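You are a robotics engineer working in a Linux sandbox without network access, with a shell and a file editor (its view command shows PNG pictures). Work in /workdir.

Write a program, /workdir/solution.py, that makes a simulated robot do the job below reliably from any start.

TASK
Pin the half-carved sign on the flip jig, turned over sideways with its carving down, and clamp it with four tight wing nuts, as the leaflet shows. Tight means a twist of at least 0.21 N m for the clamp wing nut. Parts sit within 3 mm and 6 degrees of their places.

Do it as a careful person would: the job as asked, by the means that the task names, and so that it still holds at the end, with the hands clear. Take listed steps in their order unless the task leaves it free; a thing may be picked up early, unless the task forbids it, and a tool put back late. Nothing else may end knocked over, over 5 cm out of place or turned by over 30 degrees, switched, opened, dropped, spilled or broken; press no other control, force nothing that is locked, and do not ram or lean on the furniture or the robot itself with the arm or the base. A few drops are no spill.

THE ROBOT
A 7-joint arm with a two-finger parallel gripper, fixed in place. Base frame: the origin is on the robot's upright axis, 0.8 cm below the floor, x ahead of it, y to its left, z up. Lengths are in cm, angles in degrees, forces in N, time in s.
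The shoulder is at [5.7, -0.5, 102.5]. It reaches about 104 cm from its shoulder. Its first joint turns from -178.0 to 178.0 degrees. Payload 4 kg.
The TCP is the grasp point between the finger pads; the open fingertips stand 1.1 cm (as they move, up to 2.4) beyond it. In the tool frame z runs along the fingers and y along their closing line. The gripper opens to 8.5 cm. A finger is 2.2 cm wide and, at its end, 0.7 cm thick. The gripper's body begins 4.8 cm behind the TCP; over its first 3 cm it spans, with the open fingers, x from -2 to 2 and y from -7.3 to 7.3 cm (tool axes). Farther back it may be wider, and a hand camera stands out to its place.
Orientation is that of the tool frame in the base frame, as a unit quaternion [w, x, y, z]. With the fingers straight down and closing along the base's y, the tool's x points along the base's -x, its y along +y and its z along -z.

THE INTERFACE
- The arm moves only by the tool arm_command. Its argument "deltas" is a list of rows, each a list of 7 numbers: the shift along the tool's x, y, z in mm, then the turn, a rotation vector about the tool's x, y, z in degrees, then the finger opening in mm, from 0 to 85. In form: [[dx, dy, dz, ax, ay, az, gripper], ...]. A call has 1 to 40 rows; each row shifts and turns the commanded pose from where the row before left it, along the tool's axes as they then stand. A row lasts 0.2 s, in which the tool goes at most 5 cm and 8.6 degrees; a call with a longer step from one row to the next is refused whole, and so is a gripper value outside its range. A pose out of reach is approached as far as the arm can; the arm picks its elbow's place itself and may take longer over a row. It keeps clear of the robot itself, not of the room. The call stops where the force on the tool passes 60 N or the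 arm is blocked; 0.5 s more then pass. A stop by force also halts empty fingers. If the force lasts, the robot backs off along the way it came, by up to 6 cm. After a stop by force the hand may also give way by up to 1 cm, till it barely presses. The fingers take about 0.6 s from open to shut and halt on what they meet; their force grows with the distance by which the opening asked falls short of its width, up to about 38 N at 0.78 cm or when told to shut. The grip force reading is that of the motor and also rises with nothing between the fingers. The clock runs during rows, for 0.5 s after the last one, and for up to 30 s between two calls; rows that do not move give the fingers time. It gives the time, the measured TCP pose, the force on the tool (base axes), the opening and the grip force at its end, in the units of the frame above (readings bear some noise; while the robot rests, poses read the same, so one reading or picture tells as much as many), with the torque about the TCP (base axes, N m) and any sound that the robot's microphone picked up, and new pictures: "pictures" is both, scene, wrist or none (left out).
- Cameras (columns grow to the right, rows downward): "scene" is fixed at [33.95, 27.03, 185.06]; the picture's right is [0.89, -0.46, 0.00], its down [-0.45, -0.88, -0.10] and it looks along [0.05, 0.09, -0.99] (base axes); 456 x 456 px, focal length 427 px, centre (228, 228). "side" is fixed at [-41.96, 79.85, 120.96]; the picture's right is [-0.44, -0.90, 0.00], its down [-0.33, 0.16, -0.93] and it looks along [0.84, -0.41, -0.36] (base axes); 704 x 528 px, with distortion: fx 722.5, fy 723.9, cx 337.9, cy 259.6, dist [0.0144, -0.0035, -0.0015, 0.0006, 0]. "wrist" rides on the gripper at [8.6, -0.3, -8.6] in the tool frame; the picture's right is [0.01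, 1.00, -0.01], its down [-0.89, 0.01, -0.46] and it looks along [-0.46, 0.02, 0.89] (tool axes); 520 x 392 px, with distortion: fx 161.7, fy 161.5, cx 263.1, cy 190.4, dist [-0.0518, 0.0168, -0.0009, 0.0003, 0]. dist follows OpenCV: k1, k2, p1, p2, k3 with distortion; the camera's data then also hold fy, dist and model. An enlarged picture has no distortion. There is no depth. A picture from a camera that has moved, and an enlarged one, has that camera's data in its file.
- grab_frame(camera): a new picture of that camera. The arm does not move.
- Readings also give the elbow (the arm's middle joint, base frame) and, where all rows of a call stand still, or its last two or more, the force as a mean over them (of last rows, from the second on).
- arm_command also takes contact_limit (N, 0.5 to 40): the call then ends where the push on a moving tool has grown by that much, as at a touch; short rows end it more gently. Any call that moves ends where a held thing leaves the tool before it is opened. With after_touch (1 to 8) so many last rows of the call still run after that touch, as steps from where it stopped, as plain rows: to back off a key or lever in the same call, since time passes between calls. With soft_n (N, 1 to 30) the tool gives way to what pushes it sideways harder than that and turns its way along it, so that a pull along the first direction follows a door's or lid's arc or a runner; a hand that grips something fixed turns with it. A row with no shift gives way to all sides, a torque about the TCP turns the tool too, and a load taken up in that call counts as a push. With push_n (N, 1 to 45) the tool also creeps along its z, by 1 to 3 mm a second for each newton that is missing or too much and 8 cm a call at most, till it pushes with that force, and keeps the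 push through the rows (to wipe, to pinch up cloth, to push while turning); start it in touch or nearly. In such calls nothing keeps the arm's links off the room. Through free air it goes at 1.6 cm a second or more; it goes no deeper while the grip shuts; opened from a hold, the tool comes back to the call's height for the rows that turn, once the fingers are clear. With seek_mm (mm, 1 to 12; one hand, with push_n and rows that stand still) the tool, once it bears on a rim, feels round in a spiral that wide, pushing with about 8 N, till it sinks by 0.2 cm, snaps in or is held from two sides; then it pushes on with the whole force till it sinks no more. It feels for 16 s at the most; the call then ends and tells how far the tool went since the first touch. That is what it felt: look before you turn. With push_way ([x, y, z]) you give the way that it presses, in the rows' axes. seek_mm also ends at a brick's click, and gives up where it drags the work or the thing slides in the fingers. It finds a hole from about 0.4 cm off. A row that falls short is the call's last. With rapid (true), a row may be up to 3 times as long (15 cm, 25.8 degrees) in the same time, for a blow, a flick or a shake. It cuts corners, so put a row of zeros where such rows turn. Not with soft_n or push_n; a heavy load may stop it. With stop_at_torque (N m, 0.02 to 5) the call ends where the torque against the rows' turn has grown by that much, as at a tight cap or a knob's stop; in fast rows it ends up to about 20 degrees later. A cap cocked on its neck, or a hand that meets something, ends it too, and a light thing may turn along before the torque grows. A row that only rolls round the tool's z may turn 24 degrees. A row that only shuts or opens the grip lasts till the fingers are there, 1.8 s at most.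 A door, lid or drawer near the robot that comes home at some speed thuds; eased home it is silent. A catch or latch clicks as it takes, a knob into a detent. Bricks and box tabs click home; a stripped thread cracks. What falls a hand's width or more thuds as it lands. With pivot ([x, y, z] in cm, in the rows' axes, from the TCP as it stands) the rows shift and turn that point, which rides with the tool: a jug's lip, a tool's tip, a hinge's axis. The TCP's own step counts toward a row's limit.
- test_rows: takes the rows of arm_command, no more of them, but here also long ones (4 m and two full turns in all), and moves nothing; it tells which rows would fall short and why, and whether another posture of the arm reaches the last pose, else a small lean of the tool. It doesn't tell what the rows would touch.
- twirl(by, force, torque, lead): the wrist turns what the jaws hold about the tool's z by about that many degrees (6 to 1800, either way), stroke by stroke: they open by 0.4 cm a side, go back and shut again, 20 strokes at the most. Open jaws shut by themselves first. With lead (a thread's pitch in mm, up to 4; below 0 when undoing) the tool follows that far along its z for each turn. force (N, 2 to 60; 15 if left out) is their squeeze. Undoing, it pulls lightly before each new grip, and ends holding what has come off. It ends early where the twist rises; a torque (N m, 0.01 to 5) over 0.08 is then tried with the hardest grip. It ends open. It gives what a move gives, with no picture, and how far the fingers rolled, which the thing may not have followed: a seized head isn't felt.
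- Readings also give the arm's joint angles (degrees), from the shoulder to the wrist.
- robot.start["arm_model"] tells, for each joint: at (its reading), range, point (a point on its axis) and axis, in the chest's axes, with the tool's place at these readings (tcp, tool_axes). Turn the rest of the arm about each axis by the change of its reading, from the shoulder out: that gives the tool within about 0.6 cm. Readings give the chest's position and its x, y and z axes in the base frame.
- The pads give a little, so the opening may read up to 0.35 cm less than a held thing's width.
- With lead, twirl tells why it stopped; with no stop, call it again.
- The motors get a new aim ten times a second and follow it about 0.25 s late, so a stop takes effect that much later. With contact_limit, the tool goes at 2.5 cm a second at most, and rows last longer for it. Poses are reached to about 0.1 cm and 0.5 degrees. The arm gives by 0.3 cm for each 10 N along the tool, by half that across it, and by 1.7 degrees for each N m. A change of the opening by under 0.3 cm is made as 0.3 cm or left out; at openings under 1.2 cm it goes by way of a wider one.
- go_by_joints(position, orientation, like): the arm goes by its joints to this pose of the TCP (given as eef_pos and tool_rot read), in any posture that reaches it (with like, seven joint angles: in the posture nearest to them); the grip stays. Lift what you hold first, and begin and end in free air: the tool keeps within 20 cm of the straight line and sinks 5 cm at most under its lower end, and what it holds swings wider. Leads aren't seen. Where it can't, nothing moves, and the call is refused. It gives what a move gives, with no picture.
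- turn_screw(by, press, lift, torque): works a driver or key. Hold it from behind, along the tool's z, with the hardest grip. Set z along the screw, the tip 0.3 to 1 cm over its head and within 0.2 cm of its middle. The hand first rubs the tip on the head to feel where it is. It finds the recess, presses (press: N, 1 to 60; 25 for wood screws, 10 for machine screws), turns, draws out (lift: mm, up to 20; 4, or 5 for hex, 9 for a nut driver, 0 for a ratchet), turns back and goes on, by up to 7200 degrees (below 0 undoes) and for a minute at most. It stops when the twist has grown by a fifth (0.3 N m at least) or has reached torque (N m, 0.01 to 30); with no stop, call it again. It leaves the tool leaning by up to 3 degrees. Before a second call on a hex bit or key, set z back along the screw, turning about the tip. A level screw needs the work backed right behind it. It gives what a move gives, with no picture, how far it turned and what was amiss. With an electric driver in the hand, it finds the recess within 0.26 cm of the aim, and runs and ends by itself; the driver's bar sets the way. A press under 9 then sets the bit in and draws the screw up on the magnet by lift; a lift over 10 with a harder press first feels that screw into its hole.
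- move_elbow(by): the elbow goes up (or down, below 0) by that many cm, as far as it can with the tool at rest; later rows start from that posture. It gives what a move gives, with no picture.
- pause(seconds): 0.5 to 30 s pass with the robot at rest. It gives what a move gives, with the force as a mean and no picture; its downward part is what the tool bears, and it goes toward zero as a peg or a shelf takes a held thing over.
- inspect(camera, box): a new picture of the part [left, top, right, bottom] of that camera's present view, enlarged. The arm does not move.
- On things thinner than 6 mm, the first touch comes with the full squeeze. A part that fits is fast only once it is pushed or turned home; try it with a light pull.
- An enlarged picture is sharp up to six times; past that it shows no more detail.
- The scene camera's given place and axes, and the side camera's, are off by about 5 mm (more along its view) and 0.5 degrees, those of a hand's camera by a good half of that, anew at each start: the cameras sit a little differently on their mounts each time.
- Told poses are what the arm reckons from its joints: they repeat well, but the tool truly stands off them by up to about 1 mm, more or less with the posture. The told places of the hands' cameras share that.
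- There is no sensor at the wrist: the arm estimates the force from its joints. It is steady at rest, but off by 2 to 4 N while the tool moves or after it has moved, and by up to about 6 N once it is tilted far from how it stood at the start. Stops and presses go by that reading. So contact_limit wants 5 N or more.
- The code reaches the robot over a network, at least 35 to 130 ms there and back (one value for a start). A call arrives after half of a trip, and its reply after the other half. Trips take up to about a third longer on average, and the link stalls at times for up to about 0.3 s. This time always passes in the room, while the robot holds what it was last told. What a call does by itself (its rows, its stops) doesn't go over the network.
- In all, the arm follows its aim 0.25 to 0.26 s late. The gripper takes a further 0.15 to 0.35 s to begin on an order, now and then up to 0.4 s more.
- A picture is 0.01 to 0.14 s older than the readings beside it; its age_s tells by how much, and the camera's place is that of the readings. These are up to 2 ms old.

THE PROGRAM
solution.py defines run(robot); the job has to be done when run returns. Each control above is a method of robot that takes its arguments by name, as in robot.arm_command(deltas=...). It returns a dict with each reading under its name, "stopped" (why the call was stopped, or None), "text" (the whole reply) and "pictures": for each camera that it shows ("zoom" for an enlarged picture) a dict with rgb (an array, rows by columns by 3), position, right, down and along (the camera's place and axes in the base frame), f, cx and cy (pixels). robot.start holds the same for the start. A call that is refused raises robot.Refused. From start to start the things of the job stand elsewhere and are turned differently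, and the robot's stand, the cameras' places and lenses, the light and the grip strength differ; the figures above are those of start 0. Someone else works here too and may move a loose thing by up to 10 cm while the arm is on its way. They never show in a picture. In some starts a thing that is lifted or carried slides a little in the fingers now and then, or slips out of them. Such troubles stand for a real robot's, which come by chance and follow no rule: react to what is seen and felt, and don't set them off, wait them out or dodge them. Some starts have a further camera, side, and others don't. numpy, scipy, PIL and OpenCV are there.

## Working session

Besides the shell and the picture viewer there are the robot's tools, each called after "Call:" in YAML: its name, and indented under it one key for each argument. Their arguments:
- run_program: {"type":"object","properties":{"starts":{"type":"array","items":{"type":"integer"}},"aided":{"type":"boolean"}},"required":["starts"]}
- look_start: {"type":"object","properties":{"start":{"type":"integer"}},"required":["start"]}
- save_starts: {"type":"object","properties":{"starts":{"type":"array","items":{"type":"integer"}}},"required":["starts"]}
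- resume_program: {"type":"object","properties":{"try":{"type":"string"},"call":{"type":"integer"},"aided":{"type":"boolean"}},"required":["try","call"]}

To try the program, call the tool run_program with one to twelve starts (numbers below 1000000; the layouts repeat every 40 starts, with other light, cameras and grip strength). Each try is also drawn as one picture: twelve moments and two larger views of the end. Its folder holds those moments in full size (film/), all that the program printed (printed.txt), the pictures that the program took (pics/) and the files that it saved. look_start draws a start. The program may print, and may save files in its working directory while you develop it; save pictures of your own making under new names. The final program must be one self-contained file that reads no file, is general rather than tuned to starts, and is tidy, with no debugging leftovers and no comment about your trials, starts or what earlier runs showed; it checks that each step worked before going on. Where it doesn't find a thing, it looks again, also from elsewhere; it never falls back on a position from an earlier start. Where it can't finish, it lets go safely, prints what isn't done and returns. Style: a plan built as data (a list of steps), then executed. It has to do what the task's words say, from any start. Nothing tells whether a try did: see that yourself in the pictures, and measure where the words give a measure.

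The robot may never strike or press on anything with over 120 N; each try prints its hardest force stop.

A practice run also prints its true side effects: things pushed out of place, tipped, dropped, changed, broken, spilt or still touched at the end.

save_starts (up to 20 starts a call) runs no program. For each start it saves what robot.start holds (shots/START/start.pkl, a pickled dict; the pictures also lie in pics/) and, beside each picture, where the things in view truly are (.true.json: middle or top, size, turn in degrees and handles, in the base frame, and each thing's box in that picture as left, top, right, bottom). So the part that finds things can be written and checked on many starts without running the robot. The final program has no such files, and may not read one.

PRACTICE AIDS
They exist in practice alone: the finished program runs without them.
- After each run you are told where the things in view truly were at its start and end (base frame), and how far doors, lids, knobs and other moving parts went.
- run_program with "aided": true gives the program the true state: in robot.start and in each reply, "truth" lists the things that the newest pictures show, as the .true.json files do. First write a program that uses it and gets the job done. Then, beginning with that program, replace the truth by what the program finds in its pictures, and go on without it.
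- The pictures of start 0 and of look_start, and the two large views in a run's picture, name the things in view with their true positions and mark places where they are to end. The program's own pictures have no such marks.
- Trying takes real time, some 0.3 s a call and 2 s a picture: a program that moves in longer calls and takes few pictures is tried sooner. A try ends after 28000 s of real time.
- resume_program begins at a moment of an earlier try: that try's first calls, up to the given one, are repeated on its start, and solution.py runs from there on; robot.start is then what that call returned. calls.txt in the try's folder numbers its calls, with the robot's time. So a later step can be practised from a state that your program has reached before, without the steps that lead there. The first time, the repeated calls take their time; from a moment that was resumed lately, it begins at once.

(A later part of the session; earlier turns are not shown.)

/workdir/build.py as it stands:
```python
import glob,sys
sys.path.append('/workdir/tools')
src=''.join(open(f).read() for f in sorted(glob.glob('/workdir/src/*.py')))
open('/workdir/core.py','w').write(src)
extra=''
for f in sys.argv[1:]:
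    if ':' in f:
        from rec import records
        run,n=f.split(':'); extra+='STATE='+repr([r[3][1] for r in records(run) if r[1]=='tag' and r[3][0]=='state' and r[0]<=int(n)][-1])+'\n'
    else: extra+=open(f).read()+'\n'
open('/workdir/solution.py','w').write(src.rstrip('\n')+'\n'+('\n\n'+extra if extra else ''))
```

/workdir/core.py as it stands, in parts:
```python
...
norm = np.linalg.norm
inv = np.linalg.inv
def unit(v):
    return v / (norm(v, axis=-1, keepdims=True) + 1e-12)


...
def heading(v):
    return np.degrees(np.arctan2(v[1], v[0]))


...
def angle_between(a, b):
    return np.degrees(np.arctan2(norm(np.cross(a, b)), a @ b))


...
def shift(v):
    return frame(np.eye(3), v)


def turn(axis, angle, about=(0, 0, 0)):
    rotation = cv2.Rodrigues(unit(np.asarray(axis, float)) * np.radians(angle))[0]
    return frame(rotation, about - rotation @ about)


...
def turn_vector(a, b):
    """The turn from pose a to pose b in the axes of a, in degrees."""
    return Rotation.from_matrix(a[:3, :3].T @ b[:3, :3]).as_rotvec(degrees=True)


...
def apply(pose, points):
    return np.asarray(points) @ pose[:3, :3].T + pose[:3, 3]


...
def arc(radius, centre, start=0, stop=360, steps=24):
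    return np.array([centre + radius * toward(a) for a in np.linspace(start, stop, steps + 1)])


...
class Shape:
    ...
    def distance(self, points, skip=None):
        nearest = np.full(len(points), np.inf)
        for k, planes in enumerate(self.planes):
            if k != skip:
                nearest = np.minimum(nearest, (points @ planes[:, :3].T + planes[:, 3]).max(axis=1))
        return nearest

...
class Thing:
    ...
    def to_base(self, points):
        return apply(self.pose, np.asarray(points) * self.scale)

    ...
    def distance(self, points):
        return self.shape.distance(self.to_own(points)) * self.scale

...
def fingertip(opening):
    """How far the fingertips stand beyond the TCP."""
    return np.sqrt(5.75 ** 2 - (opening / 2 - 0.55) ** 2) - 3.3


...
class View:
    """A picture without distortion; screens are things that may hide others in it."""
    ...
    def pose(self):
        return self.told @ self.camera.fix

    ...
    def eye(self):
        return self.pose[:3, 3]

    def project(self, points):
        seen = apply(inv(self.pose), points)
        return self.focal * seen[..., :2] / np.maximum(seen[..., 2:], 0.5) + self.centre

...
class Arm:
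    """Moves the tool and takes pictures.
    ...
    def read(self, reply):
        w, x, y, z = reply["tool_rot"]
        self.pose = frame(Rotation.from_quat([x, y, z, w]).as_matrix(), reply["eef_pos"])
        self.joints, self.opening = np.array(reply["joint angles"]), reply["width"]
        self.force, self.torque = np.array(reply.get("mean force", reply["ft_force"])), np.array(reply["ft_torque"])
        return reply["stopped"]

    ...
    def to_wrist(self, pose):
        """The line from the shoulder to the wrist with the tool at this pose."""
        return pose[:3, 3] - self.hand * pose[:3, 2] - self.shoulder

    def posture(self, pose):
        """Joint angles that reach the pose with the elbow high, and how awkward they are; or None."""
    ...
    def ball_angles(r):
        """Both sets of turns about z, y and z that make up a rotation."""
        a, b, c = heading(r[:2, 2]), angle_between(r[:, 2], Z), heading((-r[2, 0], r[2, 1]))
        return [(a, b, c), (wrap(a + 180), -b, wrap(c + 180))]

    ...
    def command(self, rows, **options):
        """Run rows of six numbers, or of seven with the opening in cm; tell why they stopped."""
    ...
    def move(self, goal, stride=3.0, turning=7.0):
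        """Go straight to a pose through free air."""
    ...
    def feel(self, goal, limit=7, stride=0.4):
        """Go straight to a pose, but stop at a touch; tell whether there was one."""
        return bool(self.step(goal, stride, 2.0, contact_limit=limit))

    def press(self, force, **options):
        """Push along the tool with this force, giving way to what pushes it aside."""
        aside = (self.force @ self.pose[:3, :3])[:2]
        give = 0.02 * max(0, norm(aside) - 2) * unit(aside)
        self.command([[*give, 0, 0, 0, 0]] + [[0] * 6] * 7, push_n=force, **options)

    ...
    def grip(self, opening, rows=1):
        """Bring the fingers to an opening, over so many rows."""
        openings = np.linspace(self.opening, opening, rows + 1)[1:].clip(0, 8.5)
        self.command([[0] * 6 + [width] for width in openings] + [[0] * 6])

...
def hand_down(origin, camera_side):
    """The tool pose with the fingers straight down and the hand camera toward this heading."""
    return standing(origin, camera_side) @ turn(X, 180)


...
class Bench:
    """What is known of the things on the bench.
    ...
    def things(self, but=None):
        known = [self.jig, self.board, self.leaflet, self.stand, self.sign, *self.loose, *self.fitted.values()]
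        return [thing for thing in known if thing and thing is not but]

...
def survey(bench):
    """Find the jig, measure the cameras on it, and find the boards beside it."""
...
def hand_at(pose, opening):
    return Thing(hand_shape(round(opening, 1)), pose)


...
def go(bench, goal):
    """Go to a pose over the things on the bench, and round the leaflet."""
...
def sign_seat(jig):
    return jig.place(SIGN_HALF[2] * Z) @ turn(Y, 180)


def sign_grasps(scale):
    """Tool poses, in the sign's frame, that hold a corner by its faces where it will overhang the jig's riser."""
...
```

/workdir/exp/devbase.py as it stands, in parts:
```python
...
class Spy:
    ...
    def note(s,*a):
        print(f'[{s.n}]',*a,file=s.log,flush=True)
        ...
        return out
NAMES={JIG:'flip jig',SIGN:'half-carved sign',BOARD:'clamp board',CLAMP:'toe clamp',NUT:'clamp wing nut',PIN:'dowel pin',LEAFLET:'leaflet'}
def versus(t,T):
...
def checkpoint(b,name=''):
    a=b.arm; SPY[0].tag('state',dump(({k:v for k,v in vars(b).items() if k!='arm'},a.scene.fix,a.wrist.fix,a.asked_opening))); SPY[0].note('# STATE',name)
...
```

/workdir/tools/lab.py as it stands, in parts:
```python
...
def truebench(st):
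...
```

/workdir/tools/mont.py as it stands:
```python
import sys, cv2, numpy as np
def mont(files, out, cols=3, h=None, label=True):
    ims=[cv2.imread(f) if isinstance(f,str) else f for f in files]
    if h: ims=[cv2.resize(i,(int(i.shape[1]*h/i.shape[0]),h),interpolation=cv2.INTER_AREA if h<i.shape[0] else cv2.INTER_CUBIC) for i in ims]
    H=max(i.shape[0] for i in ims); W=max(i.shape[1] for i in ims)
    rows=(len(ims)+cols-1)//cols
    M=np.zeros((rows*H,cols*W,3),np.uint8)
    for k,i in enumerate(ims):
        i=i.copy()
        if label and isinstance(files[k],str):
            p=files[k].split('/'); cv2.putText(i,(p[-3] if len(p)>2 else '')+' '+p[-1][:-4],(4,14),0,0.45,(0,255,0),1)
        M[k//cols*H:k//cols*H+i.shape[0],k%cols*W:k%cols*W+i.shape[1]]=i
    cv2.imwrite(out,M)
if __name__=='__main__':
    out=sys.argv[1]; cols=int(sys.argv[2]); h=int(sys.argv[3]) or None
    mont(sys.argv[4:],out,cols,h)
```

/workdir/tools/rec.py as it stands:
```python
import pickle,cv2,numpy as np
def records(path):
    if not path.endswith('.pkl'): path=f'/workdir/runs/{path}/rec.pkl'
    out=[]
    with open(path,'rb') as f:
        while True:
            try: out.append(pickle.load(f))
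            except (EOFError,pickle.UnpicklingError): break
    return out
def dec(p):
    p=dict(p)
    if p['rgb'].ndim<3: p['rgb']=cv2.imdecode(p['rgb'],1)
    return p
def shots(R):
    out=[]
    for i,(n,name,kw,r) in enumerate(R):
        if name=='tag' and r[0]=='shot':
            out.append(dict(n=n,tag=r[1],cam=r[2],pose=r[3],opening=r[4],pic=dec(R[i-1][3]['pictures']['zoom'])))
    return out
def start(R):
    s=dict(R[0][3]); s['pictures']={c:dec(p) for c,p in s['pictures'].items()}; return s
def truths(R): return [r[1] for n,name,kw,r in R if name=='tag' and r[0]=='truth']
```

View /workdir/view/m.png

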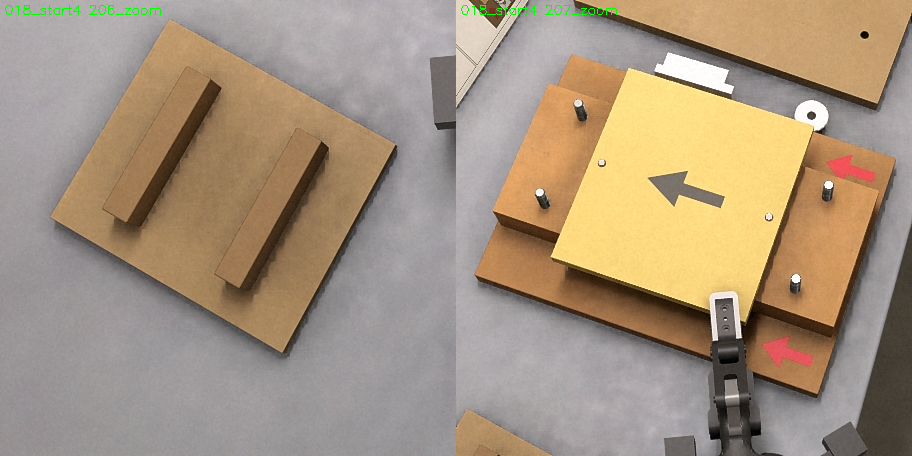

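```bash
cd /workdir && cat > /tmp/t4.py <<'E'
exec(open('/workdir/tools/lab.py').read())
ims=[]
for st in (0,2,4,6,13,16,19,18):
    b=truebench(st); v=View(b.arm.scene,b.arm.scene.lens); im=v.rgb[:,:,::-1].copy()
    for z in range(74,135,10):
        for p in v.project(arc(2.2,(-6,16,z),steps=10)): cv2.circle(im,tuple(p.round().astype(int)),1,(0,255,0),-1)
    c=v.project(np.array([-6,16,85.])); ims.append(cv2.getRectSubPix(im,(200,200),tuple(map(float,np.clip(c,100,356)))))
mont(ims,'/workdir/view/m.png',4)
E
python3 /tmp/t4.py
cat > /tmp/t3.py <<'E'
exec(open('/workdir/tools/lab.py').read())
def post(self,pose,m=3):
    line = self.to_wrist(pose); length = norm(line)
    if length > self.stretch + 0.01 or norm(line[:2]) < 20: return None
    side = unit(np.cross(Z, line))
    along = (self.upper ** 2 - self.fore ** 2 + length ** 2) / (2 * length)
    out = np.sqrt(self.upper ** 2 - along ** 2) * np.cross(unit(line), side)
    L=self.limits.copy(); L[0,1]=111
    for swivel in sorted(range(-70,71,5),key=abs):
        elbow = along * unit(line) + apply(turn(line, swivel), out)
        upper, fore = unit(elbow), unit(line - elbow)
        if fore[2]>-.25: continue
        hinge = unit(np.cross(upper, fore))
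        first = self.ball_angles(np.column_stack([np.cross(hinge, upper), hinge, upper]))[0]
        forearm = np.column_stack([np.cross(hinge, fore), hinge, fore])
        last = self.ball_angles(forearm.T @ pose[:3, :3] * (-1, -1, 1))[0]
        joints = np.array([*first, angle_between(upper, fore), *last]) * (1, 1, -1, 1, -1, 1, -1)
        room = np.minimum(joints - L[:, 0], L[:, 1] - joints)[[0,1,2,3,5]].min()
        if room > m: return joints,swivel
Arm.posture=post
def blocker(b,pose,w,but):
    body=hand_at(pose,w); pts=body.to_base(np.vstack([body.shape.points,body.shape.corners]))
    if pts[:,2].min()-b.level<.25: return 'T'
    d={t:min(t.distance(pts).min(),body.distance(t.corners).min()) for t in b.things() if t not in but}
    t=min(d,key=d.get)
    return '' if d[t]>.25 else 'S' if t is b.stand else 'J' if t is b.jig else 'B' if t is b.board else 'x'
for st in range(20):
    b=truebench(st); G=sign_grasps(b.scale); a=b.arm; az=heading(b.sign.origin-b.arm.shoulder); o=f'{st:2d} az{az:3.0f} r{norm((b.sign.origin-a.shoulder)[:2]):3.0f} '
    for pitch in (0,10,20,30):
      for phi in range(70,-140,-10):
        res=[]
        for up in (0,6):
            p=b.sign.pose@G[up][1]; p=turn(Z,az+phi-heading(p[:3,2]),b.sign.origin)@p
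            p=shift((1.2 if pitch==0 else .3)*Z)@turn(np.cross(Z,p[:3,2]),pitch,apply(p,1.4*Z))@p
            ok=all(a.posture(q) for q in (p,p@shift(-2.7*Z),shift(10*Z)@p@shift(-2.7*Z),shift(14*Z)@p))
            res.append('.' if not ok else blocker(b,p,4,(b.sign,b.stand)) or '#')
        o+='#' if '#' in res else res[0]
      o+=' '
    o+='| '
    for c in range(8):
        s=''
        for k in (4,1,0,2,3,5):
            p=shift((2.6*b.scale-.8)*Z)@sign_seat(b.jig)@G[c*6+k][1]
            ok=all(a.posture(q) for q in (p,p@shift(-2.7*Z),shift(8*Z)@p@shift(-2.7*Z)))
            s+='.' if not ok else blocker(b,p,2,(b.sign,)) or '#'
        if set(s)-set('.'): o+=s+' '
    print(o)
E
python3 /tmp/t3.py
```

```text
 0 az 74 r 78 .JJJJJ########....... .JJJJJ########....... .#############....... .#############....... | J####. J####. .xxxx# .###xx 
 1 az 75 r 59 JJJJJ......#......... JJJJJ.....#####...... JJJJJ.....######..... JJJJ#....#######..... | J##### J###SS .##### .##### 
 2 az 74 r 59 JJJJJ.....####....... JJJJ#.....#####...... JJJJ#.....######..... JJJJ#....#######..... | JSSSSS JSSSSS .##### .##### 
 3 az 60 r 76 .JJJJJ########....... .JJJJJ########....... .JJJJ#########....... .JJJ##########....... | J##### J##### J#BBBx J#BBBx 
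 4 az 73 r 68 JJJJJJ#.#######...... JJJJJJ..#######...... J######.#######...... ###############...... | J##### J####S .##### .##### 
 5 az 83 r 60 JJJJJ................ JJJJJ.....##......... ###J#.....#####...... #####....#######..... | J####S J##SSS ..#### ..#### 
 6 az 76 r 67 JJJJJJ#.######....... JJJJJJ..#######...... JJJJ##..#######...... JJJJ###########...... | J####S J#SSSS J##### J##### 
 7 az 54 r 70 JJJJJJ#########...... JJJJJ##########...... JJJ############...... JJJ############...... | .##### .##### Jxx##x J###xx 
 8 az 81 r 64 JJJJJJ............... JJJJJJ...#####....... JJJJJJ...######...... JJJJJJ..#######...... | ...### ...### .....x .....# J###S. J###S. 
 9 az 90 r 68 JJJJJJJ#............. JJJJJJJ.#####........ JJJJJJ#.######....... JJJJJ#########....... | J###.. J###.. .##### .##### 
10 az 88 r 55 JJJJ#................ JJJJ#................ #####.....###........ #####.....#####...... | J###SS J##SSS J###xx J##### 
11 az 78 r 56 JJJJJ................ JJJJJ.....###........ JJJJJ.....#####...... JJJJJ.....######..... | ..#### ..#### .....x .....x J##### J###SS 
12 az 68 r 60 JJJJJ....######...... JJJJJ.....######..... JJJ##.....######..... JJ###....#######..... | .##### .##### J#xxxx J#xxxx 
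13 az 72 r 62 JJJJJJ...######...... JJJJJ....#######..... JJJJJ....#######..... JJJJJ#...#######..... | J##### J##### .##BBB .##BBB 
14 az 67 r 58 JJx##.....#####...... JJJ##.....######..... J####.....######..... J####.....######..... | xx#### J##### J####. SS###. 
15 az 72 r 61 JJJJJ....#####....... JJJJJ....#######..... JJJJ#....#######..... JJJ###...#######..... | JBBBBB JBBBBB J##SSS J##SSS 
16 az 75 r 52 JJJJJ................ JJJJ.......##........ #JJJ......######..... #JJJJ.....#######.... | ...### ...### ....xx ....x# JSSSSS SSSSSS 
17 az 74 r 55 JJJJJ................ JJJJJ.....####....... ###J#.....######..... #####.....#######.... | J###SS JSSSSS ..##xx ..#### 
18 az 81 r 68 JJJJJJ#.#####........ JJJJJ##.######....... #######.#######...... ###############...... | J##### J##### .##BBB .##BBB 
19 az 91 r 55 JJJJJ................ JJJJJ................ JJJJJ................ JJJJJ.....####....... | ..###B ..###B .....x .....x JSSS.. JSSS.. 
```

View /workdir/view/m.png

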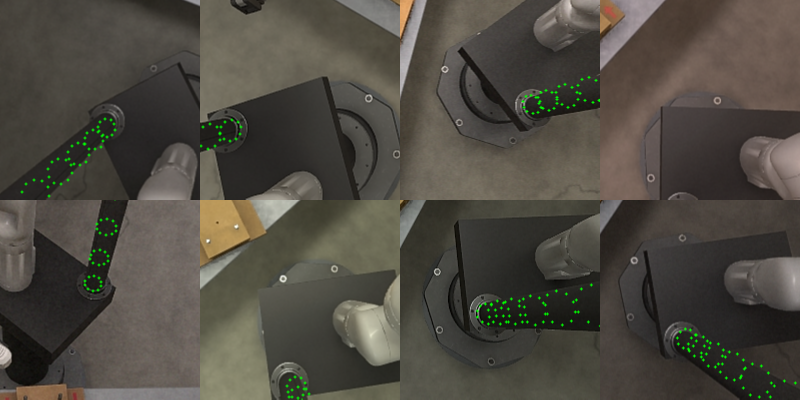

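```bash
cd /workdir && cat > exp/t_spin.py <<'E'
def run(robot):
    r=Spy(robot); a=Arm(r); b=Bench(a)
    survey(b); checkpoint(b,'survey')
    def rep(w):
        T=r.grab_frame(camera='wrist')['truth']; r.note('#',w,[(t['name'][:6],t['centre'],t['yaw']) for t in T if t['name'] in('half-carved sign','batten board')],a.force,a.torque)
    c=b.sign.to_base(.6*Z); az=heading(c-a.shoulder); a.grip(8.5)
    for F,ang in ((6,80),(12,-80),(20,80)):
        for lean in range(0,45,5):
            mid=hand_down(c,az)@turn(Y,lean)@shift(-fingertip(8.5)*Z)
            if all(a.posture(shift(10*Z)@turn(Z,x,c)@mid) for x in (-45,45)): break
        p=turn(Z,-ang/2,c)@mid
        go(b,shift(2*Z)@p); rep('before')
        a.feel(shift(-Z)@p,6,.25); a.press(F)
        way=(-a.pose[2,:3]).tolist(); e=inv(p)@turn(Z,ang/20,c)@p
        a.command([[*e[:3,3],*turn_vector(np.eye(4),e)]]*20,push_n=F,push_way=way); rep(f'after F={F} {ang} lean={lean}')
        a.move(shift(3*Z)@a.pose)
E
python3 build.py exp/devbase.py exp/t_spin.py
```

```text
(no output)
```

Call:
run_program:
  starts: [0,19,10,45,56]
  aided: true

```text
start 0: the program crashed; ended at 76 s after 47 calls; force stops 0; side effects: none; picture: runs/019_start0/film.png
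truly, at the start (base frame, cm): flip jig middle [41.7, 48.5, 79.1], turned -49.0 degrees; half-carved sign middle [27.2, 75.4, 81.0], turned -62.0 degrees; dowel pin middle [48.6, 24.8, 77.4], turned 136.0 degrees; dowel pin middle [53.9, 17.1, 77.4], turned 160.0 degrees; toe clamp middle [47.7, 21.1, 77.6], turned -114.0 degrees; toe clamp middle [70.7, 23.8, 77.6], turned 114.0 degrees; toe clamp middle [77.5, 35.2, 75.8], turned -74.0 degrees; toe clamp middle [67.3, 27.9, 77.6], turned 82.0 degrees; clamp wing nut middle [53.4, 31.6, 77.2], turned 57.0 degrees; clamp wing nut middle [59.8, 28.9, 77.2], turned 58.0 degrees; clamp wing nut middle [61.0, 8.9, 75.5], turned -123.0 degrees; clamp wing nut middle [57.1, 22.5, 77.2], turned -155.0 degrees; clamp board middle [60.1, 27.2, 75.7], turned -55.0 degrees
truly, at the end (base frame, cm): flip jig middle [41.7, 48.5, 79.1], turned -49.0 degrees; half-carved sign middle [26.3, 75.0, 81.0], turned -72.0 degrees; dowel pin middle [48.6, 24.8, 77.4], turned 136.0 degrees; dowel pin middle [53.9, 17.1, 77.4], turned 160.0 degrees; toe clamp middle [47.7, 21.1, 77.6], turned -114.0 degrees; toe clamp middle [70.7, 23.8, 77.6], turned 114.0 degrees; toe clamp middle [77.5, 35.2, 75.8], turned -74.0 degrees; toe clamp middle [67.3, 27.9, 77.6], turned 82.0 degrees; clamp wing nut middle [53.4, 31.6, 77.2], turned 57.0 degrees; clamp wing nut middle [59.8, 28.9, 77.2], turned 58.0 degrees; clamp wing nut middle [61.0, 8.9, 75.5], turned -123.0 degrees; clamp wing nut middle [57.1, 22.5, 77.2], turned -155.0 degrees; batten board middle [27.5, 73.8, 77.6], turned -44.0 degrees; leaflet middle [69.2, 67.2, 88.1], turned -47.0 degrees
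Traceback (most recent call last):
  File "solution.py", line 1654, in run
    a.move(shift(3*Z)@a.pose)
    ~~~~~~^^^^^^^^^^^^^^^^^^^
  File "solution.py", line 689, in move
    raise Trouble(f"the arm was stopped ({stopped})")
<run_path>.Trouble: the arm was stopped (stopped in row 2: the held thing left the tool; the commanded pose is now the measured one)

start 19: the program crashed; ended at 88 s after 56 calls; force stops 0; side effects: none; picture: runs/019_start19/film.png
truly, at the start (base frame, cm): flip jig middle [28.9, 46.0, 77.9], turned 137.0 degrees; half-carved sign middle [4.8, 55.2, 80.4], turned 71.0 degrees; dowel pin middle [40.2, 25.8, 76.2], turned 17.0 degrees; dowel pin middle [48.0, 20.7, 76.2], turned 85.0 degrees; toe clamp middle [52.4, 39.5, 76.4], turned -18.0 degrees; toe clamp middle [56.6, 17.2, 74.6], turned -42.0 degrees; toe clamp middle [54.8, 49.8, 74.6], turned -128.0 degrees; toe clamp middle [52.0, 27.9, 76.4], turned 92.0 degrees; clamp wing nut middle [39.9, 22.6, 76.0], turned 84.0 degrees; clamp wing nut middle [35.4, 25.3, 76.0], turned -151.0 degrees; clamp wing nut middle [63.1, 27.5, 74.3], turned -122.0 degrees; clamp wing nut middle [60.3, 33.5, 76.0], turned -127.0 degrees; clamp board middle [50.0, 32.3, 74.5], turned -33.0 degrees
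truly, at the end (base frame, cm): flip jig middle [28.9, 46.0, 77.9], turned 137.0 degrees; half-carved sign middle [4.8, 55.6, 80.4], turned 63.0 degrees; dowel pin middle [40.2, 25.8, 76.2], turned 17.0 degrees; dowel pin middle [48.0, 20.7, 76.2], turned 85.0 degrees; toe clamp middle [52.4, 39.5, 76.4], turned -18.0 degrees; toe clamp middle [56.6, 17.2, 74.6], turned -42.0 degrees; toe clamp middle [54.8, 49.8, 74.6], turned -128.0 degrees; toe clamp middle [52.0, 27.9, 76.4], turned 92.0 degrees; clamp wing nut middle [39.9, 22.6, 76.0], turned 84.0 degrees; clamp wing nut middle [35.4, 25.3, 76.0], turned -151.0 degrees; clamp wing nut middle [63.1, 27.5, 74.3], turned -122.0 degrees; clamp wing nut middle [60.3, 33.5, 76.0], turned -127.0 degrees; batten board middle [5.6, 56.5, 76.7], turned -45.0 degrees; leaflet middle [46.4, 74.1, 86.9], turned -41.0 degrees
Traceback (most recent call last):
  File "solution.py", line 1654, in run
    a.move(shift(3*Z)@a.pose)
    ~~~~~~^^^^^^^^^^^^^^^^^^^
  File "solution.py", line 689, in move
    raise Trouble(f"the arm was stopped ({stopped})")
<run_path>.Trouble: the arm was stopped (stopped in row 2: the held thing left the tool; the commanded pose is now the measured one)

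start 10: the program crashed; ended at 72 s after 48 calls; force stops 0; side effects: none; picture: runs/019_start10/film.png
truly, at the start (base frame, cm): flip jig middle [38.1, 41.7, 77.9], turned -39.0 degrees; half-carved sign middle [8.3, 55.2, 79.7], turned -176.0 degrees; dowel pin middle [48.0, 22.4, 76.2], turned 127.0 degrees; dowel pin middle [55.4, 16.9, 76.2], turned -10.0 degrees; toe clamp middle [56.8, 24.0, 76.3], turned 151.0 degrees; toe clamp middle [69.6, 26.5, 76.3], turned 50.0 degrees; toe clamp middle [64.9, 36.7, 76.3], turned 138.0 degrees; toe clamp middle [68.8, 17.0, 74.6], turned 54.0 degrees; clamp wing nut middle [44.3, 17.8, 74.3], turned 142.0 degrees; clamp wing nut middle [49.8, 19.9, 76.0], turned 3.0 degrees; clamp wing nut middle [74.7, 27.5, 74.3], turned -140.0 degrees; clamp wing nut middle [60.3, 11.7, 74.3], turned 92.0 degrees; batten board middle [10.5, 54.8, 76.3], turned -56.0 degrees
truly, at the end (base frame, cm): flip jig middle [38.1, 41.7, 77.9], turned -39.0 degrees; half-carved sign middle [9.2, 55.1, 79.7], turned -167.0 degrees; dowel pin middle [48.0, 22.4, 76.2], turned 127.0 degrees; dowel pin middle [55.4, 16.9, 76.2], turned -10.0 degrees; toe clamp middle [56.8, 24.0, 76.3], turned 151.0 degrees; toe clamp middle [69.6, 26.5, 76.3], turned 50.0 degrees; toe clamp middle [64.9, 36.7, 76.3], turned 138.0 degrees; toe clamp middle [68.8, 17.0, 74.6], turned 54.0 degrees; clamp wing nut middle [44.3, 17.8, 74.3], turned 142.0 degrees; clamp wing nut middle [49.8, 19.9, 76.0], turned 3.0 degrees; clamp wing nut middle [74.7, 27.5, 74.3], turned -140.0 degrees; clamp wing nut middle [60.3, 11.7, 74.3], turned 92.0 degrees; batten board middle [10.5, 54.8, 76.3], turned -56.0 degrees
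Traceback (most recent call last):
  File "solution.py", line 1654, in run
    a.move(shift(3*Z)@a.pose)
    ~~~~~~^^^^^^^^^^^^^^^^^^^
  File "solution.py", line 689, in move
    raise Trouble(f"the arm was stopped ({stopped})")
<run_path>.Trouble: the arm was stopped (stopped in row 2: the held thing left the tool; the commanded pose is now the measured one)

start 45: the program crashed; ended at 75 s after 47 calls; force stops 0; side effects: none; picture: runs/019_start45/film.png
truly, at the start (base frame, cm): flip jig middle [35.7, 40.3, 77.6], turned -50.0 degrees; half-carved sign middle [13.4, 59.7, 79.9], turned 117.0 degrees; dowel pin middle [39.6, 18.4, 75.8], turned 38.0 degrees; dowel pin middle [44.9, 10.4, 75.8], turned 34.0 degrees; toe clamp middle [52.2, 30.0, 76.0], turned -160.0 degrees; toe clamp middle [58.6, 23.3, 76.0], turned -1.0 degrees; toe clamp middle [66.0, 36.0, 74.2], turned 130.0 degrees; toe clamp middle [58.0, 13.4, 76.0], turned -28.0 degrees; clamp wing nut middle [40.4, 14.0, 75.6], turned 128.0 degrees; clamp wing nut middle [47.3, 17.1, 75.6], turned 87.0 degrees; clamp wing nut middle [51.8, 6.1, 73.8], turned 58.0 degrees; clamp wing nut middle [45.4, 6.3, 75.6], turned 162.0 degrees; clamp board middle [51.6, 20.5, 74.0], turned -57.0 degrees
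truly, at the end (base frame, cm): flip jig middle [35.7, 40.3, 77.6], turned -50.0 degrees; half-carved sign middle [14.1, 60.1, 79.9], turned 122.0 degrees; dowel pin middle [39.6, 18.4, 75.8], turned 38.0 degrees; dowel pin middle [44.9, 10.4, 75.8], turned 34.0 degrees; toe clamp middle [52.2, 30.0, 76.0], turned -160.0 degrees; toe clamp middle [58.6, 23.3, 76.0], turned -1.0 degrees; toe clamp middle [66.0, 36.0, 74.2], turned 130.0 degrees; toe clamp middle [58.0, 13.4, 76.0], turned -28.0 degrees; clamp wing nut middle [40.4, 14.0, 75.6], turned 128.0 degrees; clamp wing nut middle [47.3, 17.1, 75.6], turned 87.0 degrees; clamp wing nut middle [51.8, 6.1, 73.8], turned 58.0 degrees; clamp wing nut middle [45.4, 6.3, 75.6], turned 162.0 degrees; batten board middle [15.1, 60.7, 76.2], turned -47.0 degrees; leaflet middle [57.4, 62.5, 86.4], turned -60.0 degrees
Traceback (most recent call last):
  File "solution.py", line 1654, in run
    a.move(shift(3*Z)@a.pose)
    ~~~~~~^^^^^^^^^^^^^^^^^^^
  File "solution.py", line 689, in move
    raise Trouble(f"the arm was stopped ({stopped})")
<run_path>.Trouble: the arm was stopped (stopped in row 2: the held thing left the tool; the commanded pose is now the measured one)

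start 56: the program crashed; ended at 69 s after 47 calls; force stops 0; side effects: none; picture: runs/019_start56/film.png
truly, at the start (base frame, cm): flip jig middle [39.3, 31.3, 77.6], turned 109.0 degrees; half-carved sign middle [19.9, 50.6, 80.0], turned -43.0 degrees; dowel pin middle [48.5, 9.3, 75.9], turned -58.0 degrees; dowel pin middle [53.5, 2.0, 75.9], turned 59.0 degrees; toe clamp middle [58.4, 18.5, 76.1], turned -165.0 degrees; toe clamp middle [64.9, 0.1, 74.4], turned 113.0 degrees; toe clamp middle [76.9, 8.6, 74.7], turned -147.0 degrees; toe clamp middle [57.0, 5.1, 76.1], turned 49.0 degrees; clamp wing nut middle [51.8, 11.7, 75.8], turned 8.0 degrees; clamp wing nut middle [48.4, 5.4, 75.8], turned 38.0 degrees; clamp wing nut middle [54.3, -6.5, 74.1], turned 2.0 degrees; clamp wing nut middle [72.1, 1.1, 74.1], turned 99.0 degrees; clamp board middle [59.5, 11.5, 74.3], turned -55.0 degrees
truly, at the end (base frame, cm): flip jig middle [39.3, 31.3, 77.6], turned 109.0 degrees; half-carved sign middle [20.3, 50.9, 80.0], turned -63.0 degrees; dowel pin middle [48.5, 9.3, 75.9], turned -58.0 degrees; dowel pin middle [53.5, 2.0, 75.9], turned 59.0 degrees; toe clamp middle [58.4, 18.5, 76.1], turned -165.0 degrees; toe clamp middle [64.9, 0.1, 74.4], turned 113.0 degrees; toe clamp middle [76.9, 8.6, 74.7], turned -147.0 degrees; toe clamp middle [57.0, 5.1, 76.1], turned 49.0 degrees; clamp wing nut middle [51.8, 11.7, 75.8], turned 8.0 degrees; clamp wing nut middle [48.4, 5.4, 75.8], turned 38.0 degrees; clamp wing nut middle [54.3, -6.5, 74.1], turned 2.0 degrees; clamp wing nut middle [72.1, 1.1, 74.1], turned 99.0 degrees; batten board middle [21.6, 50.3, 76.4], turned -49.0 degrees
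Traceback (most recent call last):
  File "solution.py", line 1654, in run
    a.move(shift(3*Z)@a.pose)
    ~~~~~~^^^^^^^^^^^^^^^^^^^
  File "solution.py", line 689, in move
    raise Trouble(f"the arm was stopped ({stopped})")
<run_path>.Trouble: the arm was stopped (stopped in row 2: the held thing left the tool; the commanded pose is now the measured one)
```

```bash
cd /workdir && for s in 0 19 10 45 56; do echo $s; grep '#' runs/019_start$s/log.txt | sed -n '2p;3p;5p;7p'; done
```

```text
0
[34] # before [('half-c', [27.2, 75.4, 81.0], -62.0), ('batten', [27.5, 73.8, 77.6], -44.0)] [-1.1 -1.3  1.7] [-0.09  0.04  0.12]
[38] # after F=6 80 lean=25 [('half-c', [27.6, 74.4, 81.0], -16.0), ('batten', [27.5, 73.8, 77.6], -44.0)] [-1.2  0.9  7.5] [-0.38  0.35 -0.04]
[46] # after F=12 -80 lean=25 [('half-c', [26.3, 75.0, 81.0], -72.0), ('batten', [27.5, 73.8, 77.6], -44.0)] [ 1.7 -1.  11.2] [0.03 0.07 0.23]
19
[35] # before [('half-c', [4.8, 55.2, 80.4], 71.0), ('batten', [5.6, 56.5, 76.7], -45.0)] [-0.8 -0.4  0.2] [ 0.04 -0.18  0.14]
[39] # after F=6 80 lean=0 [('half-c', [5.0, 55.1, 80.4], 89.0), ('batten', [5.6, 56.5, 76.7], -45.0)] [-0.2  0.4  6.1] [-0.17  0.18 -0.16]
[47] # after F=12 -80 lean=0 [('half-c', [4.9, 55.2, 80.4], 27.0), ('batten', [5.6, 56.5, 76.7], -45.0)] [ 1.8  0.7 10.7] [-0.19 -0.23  0.21]
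[55] # after F=20 80 lean=0 [('half-c', [4.8, 55.6, 80.4], 63.0), ('batten', [5.6, 56.5, 76.7], -45.0)] [-0.6  1.3  8.6] [-0.24 -0.16 -0.03]
10
[35] # before [('half-c', [8.3, 55.2, 79.7], -176.0), ('batten', [10.5, 54.8, 76.3], -56.0)] [-0.1  0.6  1.5] [-0.15  0.13  0.22]
[39] # after F=6 80 lean=0 [('half-c', [9.2, 55.1, 79.6], -127.0), ('batten', [10.5, 54.8, 76.3], -56.0)] [-2.4  0.2  5.4] [-0.19 -0.25  0.02]
[47] # after F=12 -80 lean=0 [('half-c', [9.2, 55.1, 79.6], -167.0), ('batten', [10.5, 54.8, 76.3], -56.0)] [-0.1 -0.4  9.1] [-0.08 -0.09  0.29]
45
[34] # before [('half-c', [13.4, 59.7, 79.9], 117.0), ('batten', [15.1, 60.7, 76.2], -47.0)] [-0.9  0.2  1.7] [-0.27 -0.27  0.15]
[38] # after F=6 80 lean=0 [('half-c', [13.9, 59.9, 79.9], 152.0), ('batten', [15.1, 60.7, 76.2], -47.0)] [-1.6  0.9  5.5] [-0.01 -0.01 -0.08]
[46] # after F=12 -80 lean=0 [('half-c', [14.1, 60.1, 79.9], 122.0), ('batten', [15.1, 60.7, 76.2], -47.0)] [ 0.3  0.2 11. ] [-0.15 -0.16  0.08]
56
[35] # before [('half-c', [19.9, 50.6, 80.0], -43.0), ('batten', [21.6, 50.3, 76.4], -49.0)] [-0.1 -0.8  1.9] [ 0.2  -0.19  0.11]
[39] # after F=6 80 lean=0 [('half-c', [20.1, 50.8, 79.9], -36.0), ('batten', [21.6, 50.3, 76.4], -49.0)] [ 1.  -1.3  5.5] [ 0.24  0.16 -0.06]
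[46] # after F=12 -80 lean=0 [('half-c', [20.3, 50.9, 79.9], -63.0), ('batten', [21.6, 50.3, 76.4], -49.0)] [ 1.3 -0.9  9.4] [-0.02 -0.24  0.28]
```

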